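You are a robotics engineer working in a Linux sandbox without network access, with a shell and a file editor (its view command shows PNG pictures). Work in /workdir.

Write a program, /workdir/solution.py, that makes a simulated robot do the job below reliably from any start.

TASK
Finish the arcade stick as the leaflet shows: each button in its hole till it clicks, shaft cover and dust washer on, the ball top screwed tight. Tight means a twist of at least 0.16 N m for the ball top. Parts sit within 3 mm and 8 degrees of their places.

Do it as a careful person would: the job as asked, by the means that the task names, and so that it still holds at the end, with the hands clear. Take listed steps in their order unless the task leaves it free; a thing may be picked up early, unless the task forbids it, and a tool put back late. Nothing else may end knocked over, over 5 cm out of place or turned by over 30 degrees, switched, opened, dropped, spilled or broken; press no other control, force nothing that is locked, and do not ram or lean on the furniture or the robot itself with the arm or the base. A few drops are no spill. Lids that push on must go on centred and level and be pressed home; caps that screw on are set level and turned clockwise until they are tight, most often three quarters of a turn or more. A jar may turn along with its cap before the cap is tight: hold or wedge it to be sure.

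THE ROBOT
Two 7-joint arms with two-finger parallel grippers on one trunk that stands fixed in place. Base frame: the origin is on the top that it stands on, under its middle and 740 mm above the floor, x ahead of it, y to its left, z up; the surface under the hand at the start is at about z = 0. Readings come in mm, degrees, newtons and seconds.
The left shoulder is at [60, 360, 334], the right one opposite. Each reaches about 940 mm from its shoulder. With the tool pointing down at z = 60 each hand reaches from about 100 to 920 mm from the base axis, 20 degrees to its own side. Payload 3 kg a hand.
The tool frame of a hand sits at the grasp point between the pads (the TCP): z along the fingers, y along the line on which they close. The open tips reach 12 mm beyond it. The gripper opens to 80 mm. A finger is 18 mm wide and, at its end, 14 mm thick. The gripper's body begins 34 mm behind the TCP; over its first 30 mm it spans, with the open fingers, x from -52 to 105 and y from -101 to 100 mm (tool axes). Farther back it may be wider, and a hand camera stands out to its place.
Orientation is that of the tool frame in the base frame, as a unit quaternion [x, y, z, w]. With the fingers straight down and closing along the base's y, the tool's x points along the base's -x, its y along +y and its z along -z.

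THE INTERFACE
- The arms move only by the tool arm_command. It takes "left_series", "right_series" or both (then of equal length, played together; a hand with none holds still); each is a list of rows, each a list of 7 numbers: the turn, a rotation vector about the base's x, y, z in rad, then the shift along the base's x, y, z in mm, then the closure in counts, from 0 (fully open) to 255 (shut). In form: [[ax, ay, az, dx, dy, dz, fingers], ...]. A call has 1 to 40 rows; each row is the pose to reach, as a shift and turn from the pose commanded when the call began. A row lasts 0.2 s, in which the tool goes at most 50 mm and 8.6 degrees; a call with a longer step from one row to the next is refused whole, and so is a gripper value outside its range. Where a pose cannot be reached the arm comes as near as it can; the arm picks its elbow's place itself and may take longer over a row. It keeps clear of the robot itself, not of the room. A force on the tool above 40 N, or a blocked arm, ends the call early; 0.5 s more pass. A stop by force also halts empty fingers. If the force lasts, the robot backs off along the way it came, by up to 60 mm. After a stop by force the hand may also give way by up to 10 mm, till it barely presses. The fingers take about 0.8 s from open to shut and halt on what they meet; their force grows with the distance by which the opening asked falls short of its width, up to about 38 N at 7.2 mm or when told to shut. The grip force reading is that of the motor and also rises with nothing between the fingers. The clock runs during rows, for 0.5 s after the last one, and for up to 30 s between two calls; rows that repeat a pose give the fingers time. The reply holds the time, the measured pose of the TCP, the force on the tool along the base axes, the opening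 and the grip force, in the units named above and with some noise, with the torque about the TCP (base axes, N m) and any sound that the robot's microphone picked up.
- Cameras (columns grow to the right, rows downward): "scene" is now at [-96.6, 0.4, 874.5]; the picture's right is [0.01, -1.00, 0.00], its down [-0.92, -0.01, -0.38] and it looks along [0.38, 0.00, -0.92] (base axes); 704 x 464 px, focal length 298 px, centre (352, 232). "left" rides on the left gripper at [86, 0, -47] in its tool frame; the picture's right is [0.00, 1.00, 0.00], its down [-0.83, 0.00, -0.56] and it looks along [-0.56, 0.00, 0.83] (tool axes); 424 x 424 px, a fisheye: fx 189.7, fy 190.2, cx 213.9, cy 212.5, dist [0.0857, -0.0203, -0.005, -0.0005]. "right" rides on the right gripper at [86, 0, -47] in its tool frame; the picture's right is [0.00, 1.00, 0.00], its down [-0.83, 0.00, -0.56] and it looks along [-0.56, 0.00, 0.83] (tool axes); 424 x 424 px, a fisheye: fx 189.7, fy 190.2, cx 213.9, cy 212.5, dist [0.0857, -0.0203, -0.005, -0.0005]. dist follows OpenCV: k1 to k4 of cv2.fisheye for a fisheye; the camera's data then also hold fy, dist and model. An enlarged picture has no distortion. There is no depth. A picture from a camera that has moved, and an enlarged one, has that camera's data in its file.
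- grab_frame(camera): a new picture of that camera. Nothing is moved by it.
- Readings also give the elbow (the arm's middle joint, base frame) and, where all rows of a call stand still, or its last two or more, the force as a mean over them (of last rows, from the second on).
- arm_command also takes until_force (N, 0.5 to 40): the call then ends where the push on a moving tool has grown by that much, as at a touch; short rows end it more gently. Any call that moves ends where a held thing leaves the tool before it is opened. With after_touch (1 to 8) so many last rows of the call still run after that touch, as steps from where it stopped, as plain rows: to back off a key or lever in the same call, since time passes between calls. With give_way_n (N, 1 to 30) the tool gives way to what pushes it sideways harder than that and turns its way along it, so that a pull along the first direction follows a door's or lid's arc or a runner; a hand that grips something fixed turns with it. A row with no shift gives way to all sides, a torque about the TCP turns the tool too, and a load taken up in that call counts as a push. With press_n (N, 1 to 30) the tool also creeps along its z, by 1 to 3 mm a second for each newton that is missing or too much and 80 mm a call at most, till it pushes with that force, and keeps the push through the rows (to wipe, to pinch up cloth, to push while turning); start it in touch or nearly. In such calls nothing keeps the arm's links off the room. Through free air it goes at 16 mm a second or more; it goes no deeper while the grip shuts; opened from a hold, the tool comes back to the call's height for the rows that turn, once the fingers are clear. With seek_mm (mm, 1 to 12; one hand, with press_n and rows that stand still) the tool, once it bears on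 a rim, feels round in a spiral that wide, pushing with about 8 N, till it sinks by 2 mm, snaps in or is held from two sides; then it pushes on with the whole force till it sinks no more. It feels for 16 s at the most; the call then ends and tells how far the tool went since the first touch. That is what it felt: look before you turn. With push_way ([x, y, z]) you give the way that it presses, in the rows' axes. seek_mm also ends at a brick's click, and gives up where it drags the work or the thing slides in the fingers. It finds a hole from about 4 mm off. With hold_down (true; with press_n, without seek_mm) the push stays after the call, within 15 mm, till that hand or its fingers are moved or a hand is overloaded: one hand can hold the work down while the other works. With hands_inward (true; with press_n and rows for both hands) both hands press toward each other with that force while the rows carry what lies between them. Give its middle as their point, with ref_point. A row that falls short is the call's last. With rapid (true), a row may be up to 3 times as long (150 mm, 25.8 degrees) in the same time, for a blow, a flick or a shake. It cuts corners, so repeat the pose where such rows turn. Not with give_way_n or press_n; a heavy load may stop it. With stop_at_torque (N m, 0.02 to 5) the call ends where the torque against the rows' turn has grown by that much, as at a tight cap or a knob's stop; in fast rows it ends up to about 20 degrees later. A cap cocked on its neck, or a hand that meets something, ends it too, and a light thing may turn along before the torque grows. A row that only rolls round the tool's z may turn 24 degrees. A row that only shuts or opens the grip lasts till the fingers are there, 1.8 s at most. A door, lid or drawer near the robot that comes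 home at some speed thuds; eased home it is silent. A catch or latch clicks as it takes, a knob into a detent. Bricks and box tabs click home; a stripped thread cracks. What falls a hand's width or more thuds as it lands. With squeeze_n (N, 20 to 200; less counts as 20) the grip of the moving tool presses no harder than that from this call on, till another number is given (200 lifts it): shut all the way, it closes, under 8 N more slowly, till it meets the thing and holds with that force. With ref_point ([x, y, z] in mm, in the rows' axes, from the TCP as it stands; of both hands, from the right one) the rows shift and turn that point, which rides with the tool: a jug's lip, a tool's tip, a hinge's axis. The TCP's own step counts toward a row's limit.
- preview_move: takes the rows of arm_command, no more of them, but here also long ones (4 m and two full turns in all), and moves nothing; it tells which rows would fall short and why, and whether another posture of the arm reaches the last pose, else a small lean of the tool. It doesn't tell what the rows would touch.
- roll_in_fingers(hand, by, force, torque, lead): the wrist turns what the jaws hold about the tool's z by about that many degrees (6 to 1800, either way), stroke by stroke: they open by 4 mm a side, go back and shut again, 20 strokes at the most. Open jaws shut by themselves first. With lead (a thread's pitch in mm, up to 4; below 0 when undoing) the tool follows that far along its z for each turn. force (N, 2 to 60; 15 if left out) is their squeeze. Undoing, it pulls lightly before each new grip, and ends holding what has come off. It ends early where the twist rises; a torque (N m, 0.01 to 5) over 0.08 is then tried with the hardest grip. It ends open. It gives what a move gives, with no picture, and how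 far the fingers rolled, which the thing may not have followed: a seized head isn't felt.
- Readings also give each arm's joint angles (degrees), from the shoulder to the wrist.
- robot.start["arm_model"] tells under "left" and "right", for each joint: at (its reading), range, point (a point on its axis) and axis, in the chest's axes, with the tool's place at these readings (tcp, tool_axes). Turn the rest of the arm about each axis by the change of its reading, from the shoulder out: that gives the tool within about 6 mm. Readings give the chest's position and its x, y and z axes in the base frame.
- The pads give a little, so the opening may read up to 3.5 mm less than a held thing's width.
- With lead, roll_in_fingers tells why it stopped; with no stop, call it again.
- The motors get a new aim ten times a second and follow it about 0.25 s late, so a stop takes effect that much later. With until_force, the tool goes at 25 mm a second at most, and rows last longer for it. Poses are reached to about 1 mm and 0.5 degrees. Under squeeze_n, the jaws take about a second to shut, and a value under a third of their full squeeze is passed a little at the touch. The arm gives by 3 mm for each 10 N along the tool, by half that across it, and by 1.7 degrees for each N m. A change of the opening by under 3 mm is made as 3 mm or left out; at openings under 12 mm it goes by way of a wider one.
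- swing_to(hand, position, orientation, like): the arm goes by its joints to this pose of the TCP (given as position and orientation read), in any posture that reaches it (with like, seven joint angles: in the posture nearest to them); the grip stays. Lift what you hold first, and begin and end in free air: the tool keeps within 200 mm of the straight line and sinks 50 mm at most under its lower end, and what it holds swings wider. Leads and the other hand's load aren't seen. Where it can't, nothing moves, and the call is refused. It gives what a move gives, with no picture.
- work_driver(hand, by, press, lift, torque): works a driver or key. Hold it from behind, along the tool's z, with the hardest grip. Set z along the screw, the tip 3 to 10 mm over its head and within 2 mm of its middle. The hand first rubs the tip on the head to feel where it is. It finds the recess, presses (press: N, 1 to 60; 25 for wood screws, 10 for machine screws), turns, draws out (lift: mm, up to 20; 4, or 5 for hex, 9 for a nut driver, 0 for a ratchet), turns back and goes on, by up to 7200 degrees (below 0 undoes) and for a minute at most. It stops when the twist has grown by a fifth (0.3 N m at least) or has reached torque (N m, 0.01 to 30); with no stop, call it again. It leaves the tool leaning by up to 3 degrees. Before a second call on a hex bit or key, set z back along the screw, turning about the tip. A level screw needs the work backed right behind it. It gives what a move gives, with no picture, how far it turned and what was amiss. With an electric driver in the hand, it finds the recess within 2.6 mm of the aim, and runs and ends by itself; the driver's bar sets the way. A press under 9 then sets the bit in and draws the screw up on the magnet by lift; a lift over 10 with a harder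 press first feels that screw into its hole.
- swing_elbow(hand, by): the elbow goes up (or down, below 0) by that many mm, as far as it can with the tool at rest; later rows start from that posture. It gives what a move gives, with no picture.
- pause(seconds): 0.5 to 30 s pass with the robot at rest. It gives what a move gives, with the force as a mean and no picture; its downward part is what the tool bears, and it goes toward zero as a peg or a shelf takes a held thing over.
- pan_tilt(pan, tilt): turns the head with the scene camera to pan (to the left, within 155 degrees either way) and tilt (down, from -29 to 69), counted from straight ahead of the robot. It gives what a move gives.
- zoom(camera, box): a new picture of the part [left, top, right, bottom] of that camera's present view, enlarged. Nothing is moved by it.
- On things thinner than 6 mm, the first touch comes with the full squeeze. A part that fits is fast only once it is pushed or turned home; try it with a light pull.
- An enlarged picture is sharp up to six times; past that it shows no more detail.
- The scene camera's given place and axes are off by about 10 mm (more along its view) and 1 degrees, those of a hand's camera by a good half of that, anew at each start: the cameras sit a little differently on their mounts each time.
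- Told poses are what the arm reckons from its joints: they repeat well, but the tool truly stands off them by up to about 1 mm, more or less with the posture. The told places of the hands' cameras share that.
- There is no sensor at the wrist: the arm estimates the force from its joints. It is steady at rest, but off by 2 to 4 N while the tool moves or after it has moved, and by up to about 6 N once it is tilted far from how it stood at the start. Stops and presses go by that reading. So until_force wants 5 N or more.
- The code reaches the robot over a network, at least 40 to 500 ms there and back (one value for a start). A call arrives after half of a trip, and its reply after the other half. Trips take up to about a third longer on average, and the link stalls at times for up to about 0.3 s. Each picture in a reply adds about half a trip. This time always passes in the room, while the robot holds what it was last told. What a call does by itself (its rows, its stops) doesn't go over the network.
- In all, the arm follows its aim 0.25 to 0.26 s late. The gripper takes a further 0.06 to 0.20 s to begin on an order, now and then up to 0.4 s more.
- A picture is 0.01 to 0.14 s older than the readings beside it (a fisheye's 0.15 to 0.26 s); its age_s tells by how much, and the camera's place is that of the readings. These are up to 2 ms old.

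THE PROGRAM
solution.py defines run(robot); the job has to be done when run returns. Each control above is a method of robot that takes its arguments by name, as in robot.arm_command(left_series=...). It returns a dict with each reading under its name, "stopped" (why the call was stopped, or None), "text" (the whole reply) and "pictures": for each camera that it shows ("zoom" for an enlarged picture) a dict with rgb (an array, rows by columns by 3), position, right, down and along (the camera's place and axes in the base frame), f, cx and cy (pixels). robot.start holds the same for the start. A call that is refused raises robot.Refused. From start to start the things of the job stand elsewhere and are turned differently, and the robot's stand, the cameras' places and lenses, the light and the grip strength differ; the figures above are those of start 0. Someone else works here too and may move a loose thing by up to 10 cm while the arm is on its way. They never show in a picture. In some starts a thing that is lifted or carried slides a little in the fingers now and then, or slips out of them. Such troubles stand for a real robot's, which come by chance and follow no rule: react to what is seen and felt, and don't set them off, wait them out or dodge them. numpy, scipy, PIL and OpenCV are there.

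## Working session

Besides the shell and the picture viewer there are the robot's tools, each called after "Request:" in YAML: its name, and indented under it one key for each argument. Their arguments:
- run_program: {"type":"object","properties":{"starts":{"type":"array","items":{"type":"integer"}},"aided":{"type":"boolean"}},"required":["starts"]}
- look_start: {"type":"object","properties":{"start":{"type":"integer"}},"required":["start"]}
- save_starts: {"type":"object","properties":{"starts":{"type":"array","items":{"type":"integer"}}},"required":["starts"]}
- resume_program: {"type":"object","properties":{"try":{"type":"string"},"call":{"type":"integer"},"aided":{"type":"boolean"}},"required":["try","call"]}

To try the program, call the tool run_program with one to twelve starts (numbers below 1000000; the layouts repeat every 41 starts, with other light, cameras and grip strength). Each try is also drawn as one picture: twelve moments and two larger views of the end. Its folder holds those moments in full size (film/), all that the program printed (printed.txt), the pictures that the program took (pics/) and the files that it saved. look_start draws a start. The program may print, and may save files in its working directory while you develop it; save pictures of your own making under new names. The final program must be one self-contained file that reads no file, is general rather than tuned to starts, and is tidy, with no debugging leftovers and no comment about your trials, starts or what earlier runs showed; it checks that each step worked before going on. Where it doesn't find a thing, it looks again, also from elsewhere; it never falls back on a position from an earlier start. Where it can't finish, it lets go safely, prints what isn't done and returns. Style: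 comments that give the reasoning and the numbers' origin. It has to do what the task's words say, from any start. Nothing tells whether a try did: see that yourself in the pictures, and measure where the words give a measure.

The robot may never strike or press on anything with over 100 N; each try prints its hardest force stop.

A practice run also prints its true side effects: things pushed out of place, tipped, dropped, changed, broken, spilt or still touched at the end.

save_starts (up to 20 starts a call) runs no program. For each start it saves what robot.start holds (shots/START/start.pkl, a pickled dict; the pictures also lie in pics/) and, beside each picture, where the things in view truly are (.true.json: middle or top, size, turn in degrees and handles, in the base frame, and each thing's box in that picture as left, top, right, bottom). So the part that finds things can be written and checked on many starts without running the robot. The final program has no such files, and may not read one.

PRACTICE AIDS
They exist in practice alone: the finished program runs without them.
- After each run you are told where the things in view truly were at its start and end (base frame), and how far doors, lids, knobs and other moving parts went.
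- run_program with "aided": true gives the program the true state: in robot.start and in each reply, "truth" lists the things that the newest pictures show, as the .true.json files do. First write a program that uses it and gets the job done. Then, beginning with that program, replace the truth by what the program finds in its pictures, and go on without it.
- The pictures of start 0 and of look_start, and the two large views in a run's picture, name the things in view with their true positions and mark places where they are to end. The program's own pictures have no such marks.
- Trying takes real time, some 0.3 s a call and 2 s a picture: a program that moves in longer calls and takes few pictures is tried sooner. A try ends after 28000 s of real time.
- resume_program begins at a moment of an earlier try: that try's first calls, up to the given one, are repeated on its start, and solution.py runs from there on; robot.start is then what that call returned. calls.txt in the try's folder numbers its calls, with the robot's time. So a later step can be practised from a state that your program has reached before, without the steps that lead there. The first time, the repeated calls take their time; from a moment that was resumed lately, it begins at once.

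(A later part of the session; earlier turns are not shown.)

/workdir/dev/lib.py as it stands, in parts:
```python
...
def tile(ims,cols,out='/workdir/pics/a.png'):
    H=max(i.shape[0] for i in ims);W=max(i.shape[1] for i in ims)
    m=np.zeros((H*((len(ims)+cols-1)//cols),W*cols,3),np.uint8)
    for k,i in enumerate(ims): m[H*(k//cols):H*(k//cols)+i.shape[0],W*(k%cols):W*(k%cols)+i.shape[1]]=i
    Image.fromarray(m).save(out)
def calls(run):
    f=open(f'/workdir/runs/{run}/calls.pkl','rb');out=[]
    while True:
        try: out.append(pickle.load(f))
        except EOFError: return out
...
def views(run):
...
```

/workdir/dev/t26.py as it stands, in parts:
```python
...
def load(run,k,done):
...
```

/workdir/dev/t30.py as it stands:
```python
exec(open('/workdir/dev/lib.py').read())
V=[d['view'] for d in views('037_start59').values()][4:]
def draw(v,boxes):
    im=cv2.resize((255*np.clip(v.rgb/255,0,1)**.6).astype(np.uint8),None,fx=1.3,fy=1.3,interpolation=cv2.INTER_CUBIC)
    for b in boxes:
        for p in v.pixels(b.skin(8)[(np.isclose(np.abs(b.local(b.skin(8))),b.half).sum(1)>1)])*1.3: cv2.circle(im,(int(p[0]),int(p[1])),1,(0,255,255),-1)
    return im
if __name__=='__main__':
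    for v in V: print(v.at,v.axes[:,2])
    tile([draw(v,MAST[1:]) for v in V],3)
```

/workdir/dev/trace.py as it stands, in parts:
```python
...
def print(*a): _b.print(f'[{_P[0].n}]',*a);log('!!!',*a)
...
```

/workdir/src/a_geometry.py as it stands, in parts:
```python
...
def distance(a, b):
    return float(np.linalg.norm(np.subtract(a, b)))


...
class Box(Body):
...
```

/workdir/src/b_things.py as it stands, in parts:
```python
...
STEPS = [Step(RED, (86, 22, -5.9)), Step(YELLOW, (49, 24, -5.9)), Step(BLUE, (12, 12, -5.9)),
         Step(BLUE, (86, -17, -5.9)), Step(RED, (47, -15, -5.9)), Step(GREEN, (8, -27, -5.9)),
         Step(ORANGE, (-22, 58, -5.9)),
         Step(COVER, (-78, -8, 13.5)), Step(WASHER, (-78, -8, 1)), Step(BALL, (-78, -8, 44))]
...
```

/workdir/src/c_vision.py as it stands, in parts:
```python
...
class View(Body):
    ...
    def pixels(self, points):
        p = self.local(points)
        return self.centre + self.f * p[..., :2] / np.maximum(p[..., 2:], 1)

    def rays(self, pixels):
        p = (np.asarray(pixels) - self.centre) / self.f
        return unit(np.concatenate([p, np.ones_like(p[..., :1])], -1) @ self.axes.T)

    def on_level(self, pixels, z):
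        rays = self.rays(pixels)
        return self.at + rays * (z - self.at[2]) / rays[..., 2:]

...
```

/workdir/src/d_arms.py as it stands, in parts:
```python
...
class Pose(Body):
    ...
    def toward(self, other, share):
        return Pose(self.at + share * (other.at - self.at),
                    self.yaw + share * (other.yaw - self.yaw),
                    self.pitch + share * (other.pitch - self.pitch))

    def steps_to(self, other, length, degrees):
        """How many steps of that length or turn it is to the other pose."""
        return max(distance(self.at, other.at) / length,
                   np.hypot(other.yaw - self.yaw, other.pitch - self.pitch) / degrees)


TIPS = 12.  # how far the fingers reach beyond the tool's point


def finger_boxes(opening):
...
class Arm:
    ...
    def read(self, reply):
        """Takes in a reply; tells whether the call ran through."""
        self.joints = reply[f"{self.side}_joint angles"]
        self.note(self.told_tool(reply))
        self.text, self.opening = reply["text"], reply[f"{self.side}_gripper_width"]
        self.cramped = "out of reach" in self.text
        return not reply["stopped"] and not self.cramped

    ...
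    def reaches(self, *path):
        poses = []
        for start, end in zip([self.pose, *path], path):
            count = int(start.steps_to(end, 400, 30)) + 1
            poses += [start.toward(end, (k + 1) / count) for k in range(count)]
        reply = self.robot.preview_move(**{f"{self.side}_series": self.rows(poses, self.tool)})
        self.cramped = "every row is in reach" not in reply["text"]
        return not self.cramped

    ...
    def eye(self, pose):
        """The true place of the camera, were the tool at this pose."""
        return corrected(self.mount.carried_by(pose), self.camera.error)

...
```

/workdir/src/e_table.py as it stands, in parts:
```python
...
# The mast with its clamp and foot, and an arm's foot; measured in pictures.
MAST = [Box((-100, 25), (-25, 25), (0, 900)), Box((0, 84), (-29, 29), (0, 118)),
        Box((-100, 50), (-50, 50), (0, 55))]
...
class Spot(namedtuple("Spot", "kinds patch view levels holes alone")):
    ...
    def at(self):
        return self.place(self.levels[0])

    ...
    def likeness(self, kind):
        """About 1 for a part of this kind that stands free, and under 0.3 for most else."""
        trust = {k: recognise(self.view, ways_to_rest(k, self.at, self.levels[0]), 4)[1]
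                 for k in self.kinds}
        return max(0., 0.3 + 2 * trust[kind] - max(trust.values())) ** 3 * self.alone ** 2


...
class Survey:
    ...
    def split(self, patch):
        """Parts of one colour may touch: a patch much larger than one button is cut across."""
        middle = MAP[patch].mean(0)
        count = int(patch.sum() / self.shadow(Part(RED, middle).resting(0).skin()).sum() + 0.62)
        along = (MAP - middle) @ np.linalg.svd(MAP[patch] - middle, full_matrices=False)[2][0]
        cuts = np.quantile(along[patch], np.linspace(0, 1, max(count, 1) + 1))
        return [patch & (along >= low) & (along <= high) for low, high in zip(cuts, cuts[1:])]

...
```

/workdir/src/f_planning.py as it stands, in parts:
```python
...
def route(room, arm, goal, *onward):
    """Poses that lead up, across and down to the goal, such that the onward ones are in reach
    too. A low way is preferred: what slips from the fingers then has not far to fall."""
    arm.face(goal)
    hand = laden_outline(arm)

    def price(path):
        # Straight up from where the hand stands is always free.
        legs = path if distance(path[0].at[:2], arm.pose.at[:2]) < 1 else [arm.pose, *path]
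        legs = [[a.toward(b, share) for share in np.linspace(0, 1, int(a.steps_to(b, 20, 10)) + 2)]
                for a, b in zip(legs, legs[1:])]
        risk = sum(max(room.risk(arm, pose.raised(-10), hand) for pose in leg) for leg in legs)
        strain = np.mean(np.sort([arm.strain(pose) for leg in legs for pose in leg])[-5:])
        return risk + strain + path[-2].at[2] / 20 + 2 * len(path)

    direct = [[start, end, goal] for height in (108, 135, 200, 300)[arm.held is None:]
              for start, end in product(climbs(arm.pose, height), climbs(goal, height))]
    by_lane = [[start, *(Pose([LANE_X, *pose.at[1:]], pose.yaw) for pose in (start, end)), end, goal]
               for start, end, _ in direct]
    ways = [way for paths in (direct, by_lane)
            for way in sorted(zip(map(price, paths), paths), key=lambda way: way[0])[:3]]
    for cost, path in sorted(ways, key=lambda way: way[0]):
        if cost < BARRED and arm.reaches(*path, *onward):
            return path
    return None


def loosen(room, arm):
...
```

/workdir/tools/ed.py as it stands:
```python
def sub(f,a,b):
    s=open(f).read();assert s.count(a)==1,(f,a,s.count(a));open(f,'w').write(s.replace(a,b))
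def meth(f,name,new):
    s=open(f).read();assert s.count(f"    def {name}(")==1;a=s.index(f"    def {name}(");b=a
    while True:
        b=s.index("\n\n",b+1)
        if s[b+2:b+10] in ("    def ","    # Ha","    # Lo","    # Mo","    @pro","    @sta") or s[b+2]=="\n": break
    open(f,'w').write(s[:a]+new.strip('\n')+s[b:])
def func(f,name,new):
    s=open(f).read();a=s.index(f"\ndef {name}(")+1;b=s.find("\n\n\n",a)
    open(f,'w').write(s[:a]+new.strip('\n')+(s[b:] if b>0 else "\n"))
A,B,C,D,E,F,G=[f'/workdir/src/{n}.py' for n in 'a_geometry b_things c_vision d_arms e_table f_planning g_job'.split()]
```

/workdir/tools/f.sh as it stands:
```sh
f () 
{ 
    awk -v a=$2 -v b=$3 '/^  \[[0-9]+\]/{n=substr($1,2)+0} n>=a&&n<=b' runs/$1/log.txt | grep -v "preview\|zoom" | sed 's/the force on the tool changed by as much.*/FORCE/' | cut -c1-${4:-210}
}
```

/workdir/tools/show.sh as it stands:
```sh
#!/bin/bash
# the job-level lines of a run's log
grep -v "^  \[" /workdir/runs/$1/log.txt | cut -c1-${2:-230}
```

View /workdir/pics/a.png

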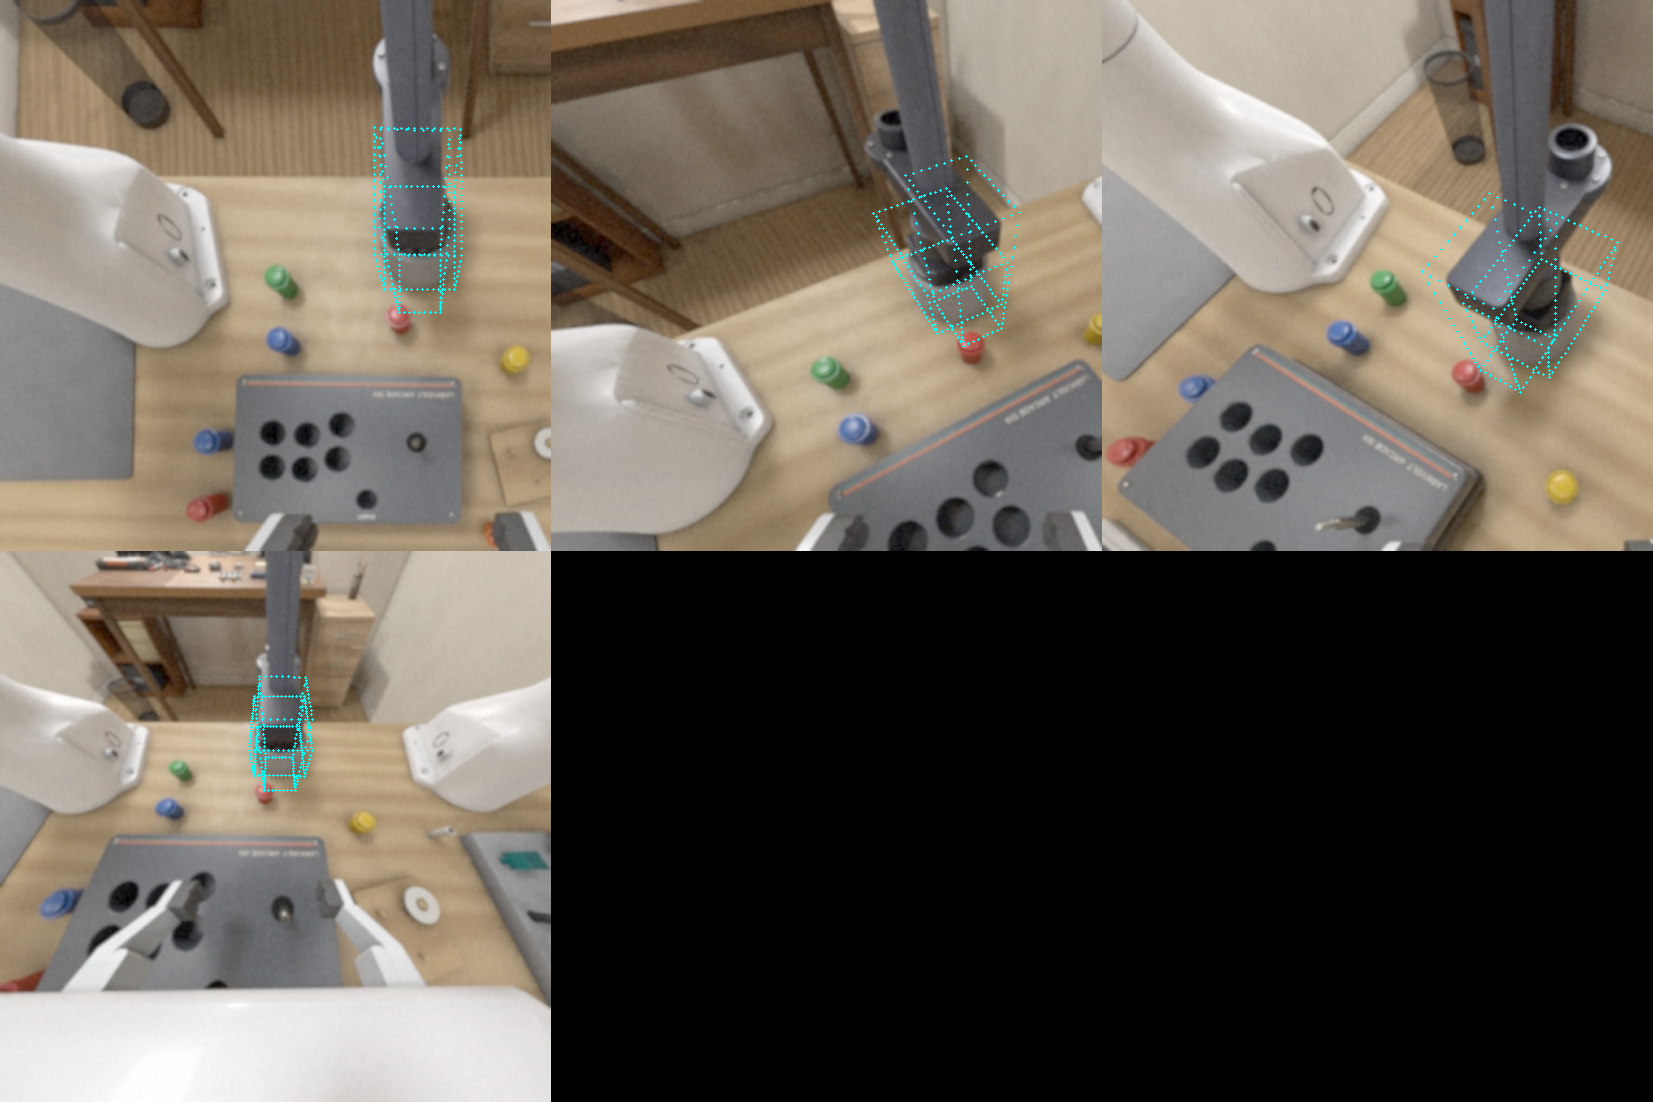

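```bash
cd /workdir; cat > /tmp/t.py <<'EOF'
exec(open('/workdir/dev/t30.py').read().split("if __name__")[0])
ims=[]
for v in V:
    p=v.pixels(np.array([60,0,90.]));x0,y0=(p-55).astype(int);print(x0,y0)
    im=cv2.resize((255*np.clip(v.rgb/255,0,1)**.5).astype(np.uint8)[y0:y0+110,x0:x0+110],None,fx=6,fy=6,interpolation=cv2.INTER_CUBIC)
    for k in range(0,660,60): cv2.putText(im,str(k),(k,10),0,.35,(255,255,0));cv2.putText(im,str(k),(0,k),0,.35,(255,255,0))
    ims.append(im)
tile(ims,2)
EOF
python3 /tmp/t.py
```

```text
265 124
269 135
242 176
162 84
```

View /workdir/pics/a.png

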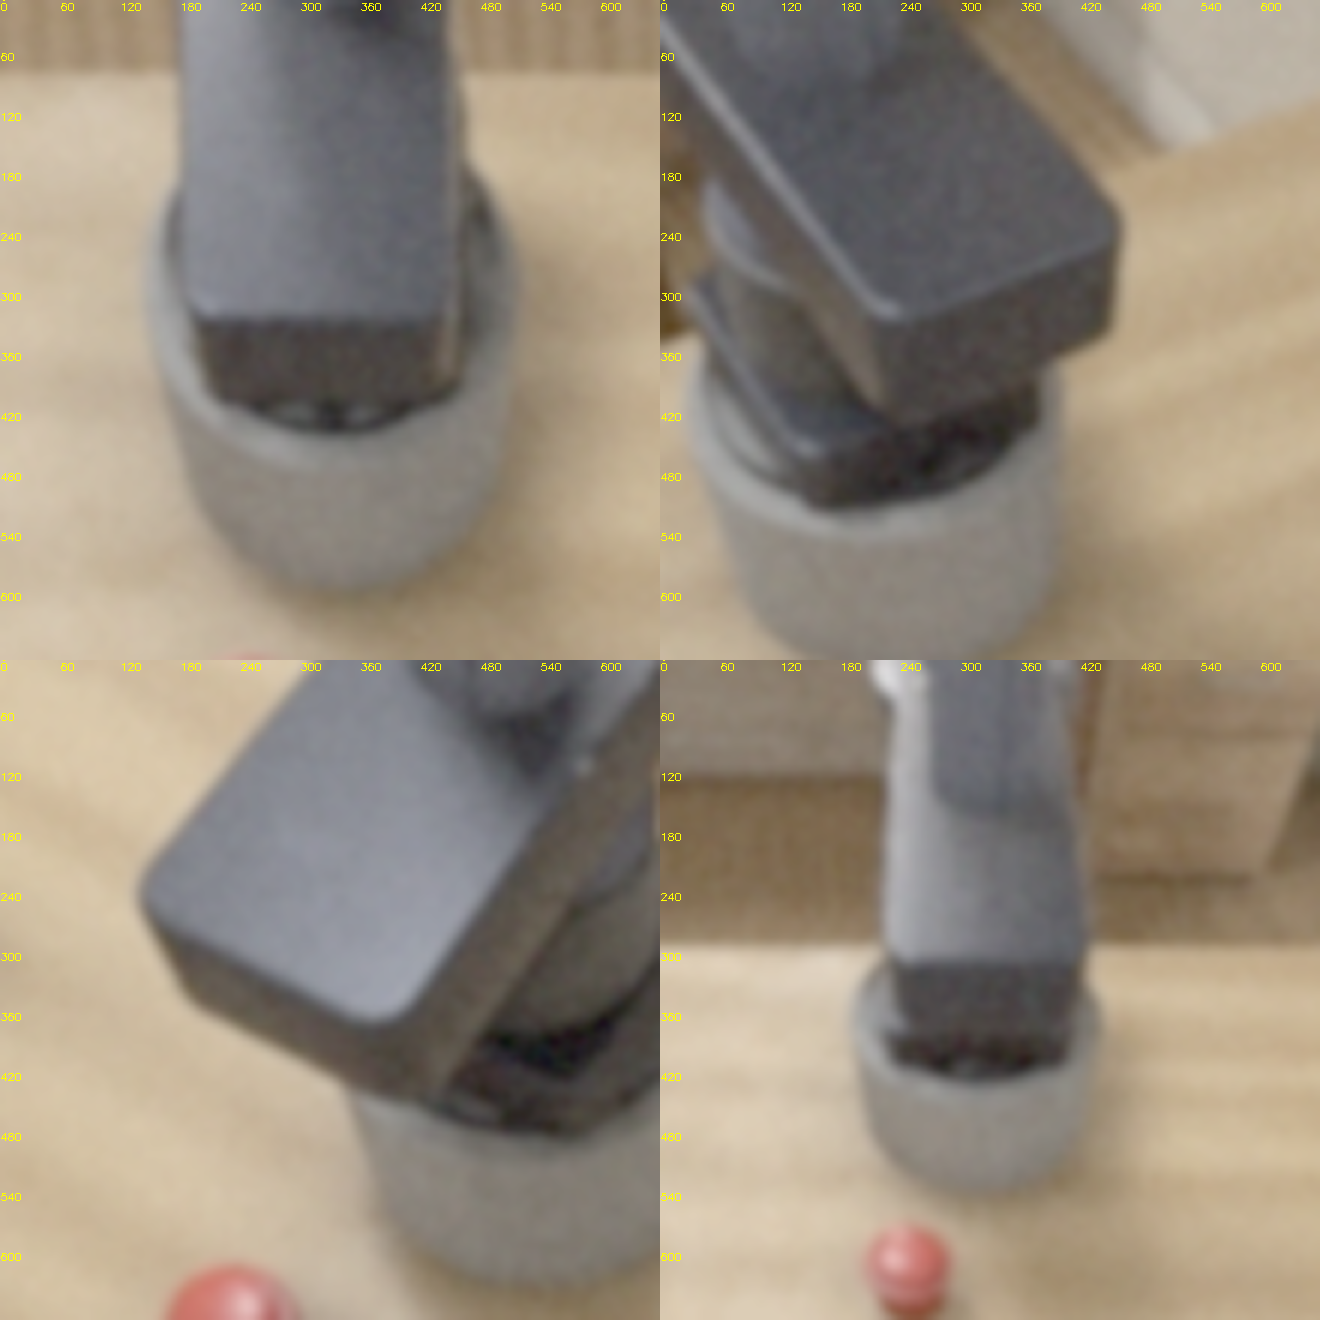

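```bash
cd /workdir; cat > /tmp/t.py <<'EOF'
exec(open('/workdir/dev/t30.py').read().split("if __name__")[0])
O=np.array([(265,124),(269,135),(242,176),(162,84)])
def tri(P):
    A=np.zeros((3,3));b=np.zeros(3)
    for v,o,p in zip(V,O,P):
        r=v.rays(o+np.array(p)/6);M=np.eye(3)-np.outer(r,r);A+=M;b+=M@v.at
    x=np.linalg.solve(A,b);print(x,[np.round((v.pixels(x)-o)*6-p) for v,o,p in zip(V,O,P)])
tri([(182,320),(225,330),(125,245),(228,303)]);tri([(450,320),(472,232),(390,375),(425,303)])
tri([(205,405),(235,428),(185,340),(238,380)]);tri([(452,400),(452,335),(425,455),(415,380)])
print(V[0].on_level(O[0]+np.array([340,598])/6,0),V[3].on_level(O[3]+np.array([320,535])/6,0))
for z in (40,45,50,55): print(z,V[0].on_level(O[0]+np.array([335,470])/6,z),V[3].on_level(O[3]+np.array([318,432])/6,z))
EOF
python3 /tmp/t.py
```

```text
[ 72.92 -27.63 104.82] [array([5., 1.]), array([2., 5.]), array([-2., -7.]), array([-3., -0.])]
[ 71.93  23.4  104.53] [array([-1., -0.]), array([-0.,  6.]), array([-1., -6.]), array([3., 0.])]
[ 71.38 -26.94  85.64] [array([ 4., -1.]), array([ 5., 13.]), array([-1., -3.]), array([-3., -7.])]
[69.27 24.45 84.88] [array([-5., -1.]), array([ 6., 12.]), array([ 3., -1.]), array([ 1., -8.])]
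[52.11 -2.32  0.  ] [50.5   0.97  0.  ]
40 [46.4  -1.91 40.  ] [38.49 -1.33 40.  ]
45 [50.7  -1.67 45.  ] [44.53 -1.61 45.  ]
50 [55.01 -1.43 50.  ] [50.57 -1.9  50.  ]
55 [59.31 -1.19 55.  ] [56.62 -2.19 55.  ]
```

```bash
cd /workdir; cat > /tmp/e.py <<'EOF'
exec(open('/workdir/tools/ed.py').read())
sub(E,"Box((0, 84), (-29, 29), (0, 118))","Box((0, 73), (-27, 27), (0, 106))")
sub(F,"""        legs = [[a.toward(b, share) for share in np.linspace(0, 1, int(a.steps_to(b, 20, 10)) + 2)]
                for a, b in zip(legs, legs[1:])]
""","""        legs = [a.way_to(b, 20, 10) for a, b in zip(legs, legs[1:])]
""")
sub(D,"""

TIPS = 12.""","""
    def way_to(self, other, length, degrees):
        \"\"\"The poses after each of those steps.\"\"\"
        count = int(self.steps_to(other, length, degrees)) + 1
        return [self.toward(other, (k + 1) / count) for k in range(count)]


TIPS = 12.""")
sub(D,"""        poses = []
        for start, end in zip([self.pose, *path], path):
            count = int(start.steps_to(end, 400, 30)) + 1
            poses += [start.toward(end, (k + 1) / count) for k in range(count)]
""","""        poses = [pose for a, b in zip([self.pose, *path], path) for pose in a.way_to(b, 400, 30)]
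""")
sub(F,"""            return path
    return None
""","""            return path
    arm.cramped = True
    return None
""")
EOF
python3 /tmp/e.py; tools/show.sh 036_start47 200 | grep -A22 "STEP 8" | sed -n 14,36p; . tools/f.sh; f 036_start47 652 668; grep -B8 "no free way" runs/036_start47/log.txt | cut -c1-220 | head -20
```

```text
PROSPECTS [261.81 113.21] [13. 27. 69. 18.  8.] [2. 2. 2. 2. 2.]
CHOOSE right [273.17 215.66  31.  ] yaw 60 pitch 0.0 cost 16.3 best 10.4 crowd 0.0 way [400, 135, 91]
EXAMINE dust washer spot off [-6.83 -4.34 12.  ] true tilt 0 | found dust washer [279.92 219.89  10.98] tilt 0.2 off [-0.08 -0.11 -0.02] true tilt 0 [('dus', 7, 0.88), ('dus', 16, 0.88)]
CHOOSE right [279.92 219.89  23.4 ] yaw 60 pitch 0.0 cost 54.1 best 49.1 crowd 0.0 way [135, 135, 83]
CHOOSE right [261.86 113.29  76.51] yaw 60 pitch -0.0 cost 6.0 best 1.0 crowd 0.0 way [108, 124, 124]
DROPPED [263.6 125.5 122.5] [([273.0, 188.0, 1.0], 0)]
!!! Setback: dev drop
=== STEP 8 dust washer
SURVEY bal(420,213) dus(263,188) board [295.3  282.52  -0.  ]
LOCATE [263.13 188.24  23.  ] 1.28 alone 1.0 [22.0, 10.0, 0]
PROSPECTS [261.81 113.21] [13. 27. 69. 18.  8.] [2. 2. 2. 2. 2.]
CHOOSE right [263.13 188.68  31.08] yaw 90 pitch 12.0 cost 33.8 best 10.2 crowd 0.0 way [400, 135, 90]
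EXAMINE dust washer spot off [-9.87  0.24 22.  ] true tilt 0 | found dust washer [272.91 187.83   1.04] tilt 0.5 off [-0.09 -0.17  0.04] true tilt 0 [('dus', 7, 0.98), ('dus', 16, 0.98)]
CHOOSE right [272.91 188.86  15.98] yaw 90 pitch 24.0 cost 98.4 best 54.5 crowd 0.0 way [135, 135, 72]
EXAMINE dust washer spot off [-9.87  0.24 22.  ] true tilt 0 | found dust washer [272.97 187.81   0.98] tilt 0.1 off [-0.03 -0.19 -0.02] true tilt 0 [('dus', 7, 0.96), ('dus', 16, 0.96)]
CHOOSE right [272.97 188.83  16.08] yaw 90 pitch 24.0 cost 108.6 best 84.4 crowd 0.0 way [135, 135, 73]
!!! Setback: the dust washer is not between the fingers
=== STEP 8 dust washer
SURVEY bal(420,213) board [295.3  282.52  -0.  ]
CHOOSE left [490.   0. 300.] yaw -180 pitch 0.0 cost 0.0 best 0.0 crowd 0.0 way [399, 300, 300]
CHOOSE left [330.   0. 300.] yaw -180 pitch 0.0 cost 0.0 best 0.0 crowd 0.0 way [299, 300, 300]
CHOOSE left [490. 280. 300.] yaw -135 pitch 0.0 cost 4.5 best 4.5 crowd 0.0 way [300, 300, 300]
CHOOSE left [330. 280. 300.] yaw -180 pitch 0.0 cost 15.8 best 3.5 crowd 0.0 way [300, 300, 300]
  [652] 1135.6s arm r 11  at [263.0, 195.9, 134.3] f [0.9, 0.3, -0.2] tz 0.02 w 48.0 
  [653] 1138.2s arm r 5 {'until_force': 12} at [262.9, 195.8, 90.8] f [-0.3, 1.0, -0.7] tz 0.28 w 48.0 
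EXAMINE dust washer spot off [-9.87  0.24 22.  ] true tilt 0 | found dust washer [272.91 187.83   1.04] tilt 0.5 off [-0.09 -0.17  0.04] true tilt 0 [('dus', 7, 0.98), ('dus', 16, 0.98)]
CHOOSE right [272.91 188.86  15.98] yaw 90 pitch 24.0 cost 98.4 best 54.5 crowd 0.0 way [135, 135, 72]
  [656] 1141.5s arm r 4  at [263.3, 195.8, 134.9] f [-0.9, 0.9, -0.4] tz -0.06 w 48.0 
  [657] 1144.0s arm r 5  at [272.5, 202.4, 135.4] f [0.0, 1.3, -0.2] tz 0.02 w 48.0 
  [658] 1147.3s arm r 6 {'until_force': 12} at [272.7, 203.3, 73.4] f [-0.4, 1.1, -0.3] tz 0.05 w 48.0 
EXAMINE dust washer spot off [-9.87  0.24 22.  ] true tilt 0 | found dust washer [272.97 187.81   0.98] tilt 0.1 off [-0.03 -0.19 -0.02] true tilt 0 [('dus', 7, 0.96), ('dus', 16, 0.96)]
CHOOSE right [272.97 188.83  16.08] yaw 90 pitch 24.0 cost 108.6 best 84.4 crowd 0.0 way [135, 135, 73]
  [661] 1151.0s arm r 6  at [273.2, 189.4, 40.7] f [0.3, 1.2, -1.0] tz 0.05 w 48.0 
  [662] 1153.5s arm r 10 {'until_force': 8} at [273.1, 188.9, 16.0] f [0.3, -0.2, -0.1] tz 0.04 w 48.0 
  [663] 1155.5s arm r 10 {'until_force': 5} at [273.7, 188.6, 15.1] f [0.2, -0.8, 0.5] tz 0.11 w 48.0 stopped in row 7 (right hand): FORCE
  [664] 1157.7s arm r 1 {'squeeze_n': 20} at [273.1, 189.5, 16.6] f [0.5, 0.8, 2.7] tz 0.04 w 0.0 
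!!! Setback: the dust washer is not between the fingers
  [665] 1158.5s arm l 1  at [329.6, 659.6, 400.3] f [-0.6, -0.4, -0.7] tz 0.01 w 61.6 
  [666] 1159.3s arm r 1  at [273.2, 189.4, 16.6] f [0.4, 0.5, 2.9] tz 0.03 w 0.0 
=== STEP 8 dust washer
  [668] 1162.7s arm r 10  at [273.0, 189.3, 298.4] f [-1.3, -0.2, -0.1] tz 0.04 w 0.0 
  [310] preview l every row is in reach
CHOOSE left [219.95  22.87  82.12] yaw 0 pitch 9.0 cost 63.1 best 36.1 crowd 0.0 way [143, 141, 141]
  [311] 503.0s arm l 3  at [225.4, 22.0, 141.0] f [-0.5, -0.5, 0.9] tz -0.01 w 43.2 
  [312] 504.8s arm l 6  at [219.9, 23.0, 107.6] f [0.0, -0.2, 0.5] tz 0.06 w 43.2 
  [313] 507.4s arm l 10 {'until_force': 8} at [220.1, 23.0, 81.6] f [-0.2, -1.1, -1.4] tz -0.05 w 43.2 
  [314] 508.8s arm l 1 {'squeeze_n': 200} at [220.0, 23.1, 81.6] f [-0.4, -1.2, -1.3] tz -0.06 w 32.0 
  [315] 510.2s arm l 4  at [219.9, 22.8, 106.9] f [-0.2, -0.9, -0.1] tz -0.08 w 32.0 
  [316] 511.8s arm l 5  at [225.2, 23.2, 140.9] f [0.7, 0.9, -1.4] tz 0.03 w 32.0 
!!! Setback: no free way is in reach
```

```bash
cd /workdir; cat > dev/t28.py <<'EOF'
exec(open('/workdir/dev/t26.py').read().split("if __name__")[0])
def zooms(run,a,b): return [i for i,c in enumerate(calls(run)) if c[0]=='zoom' and c[1]['camera']=='scene' and a<=i<=b]
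ims=[]
run='036_start47';at=np.array([272,173,1.])
for k in zooms(run,640,680)[:2]:
    s,case,board,arms=load(run,k,STEPS[:8])
    p=s.view.pixels(at)
    print(run,k,p,[(sp.kinds[0].name,sp.at,round(sp.alone,2),sp.levels,round(sp.likeness(sp.kinds[0]),2)) for sp in s.spots if distance(sp.at[:2],at[:2])<40])
    ims.append(cv2.resize(cv2.getRectSubPix(np.clip(s.view.rgb*1.2,0,255).astype(np.uint8),(120,120),(float(p[0]),float(p[1]))),(424,424),interpolation=cv2.INTER_CUBIC))
V=views(run)
for n,d in V.items():
    if 645<n<700: ims.append(np.clip(d['view'].rgb,0,255).astype(np.uint8));print(n)
tile(ims[:8],4)
EOF
python3 dev/t28.py
```

```text
036_start47 649 [243.69 196.12] [('dust washer', array([263.13, 188.24,  23.  ]), np.float64(1.0), [22.0, 10.0, 0], np.float64(1.28))]
036_start47 671 [243.68 196.13] []
654
659
678
682
686
690
698
```

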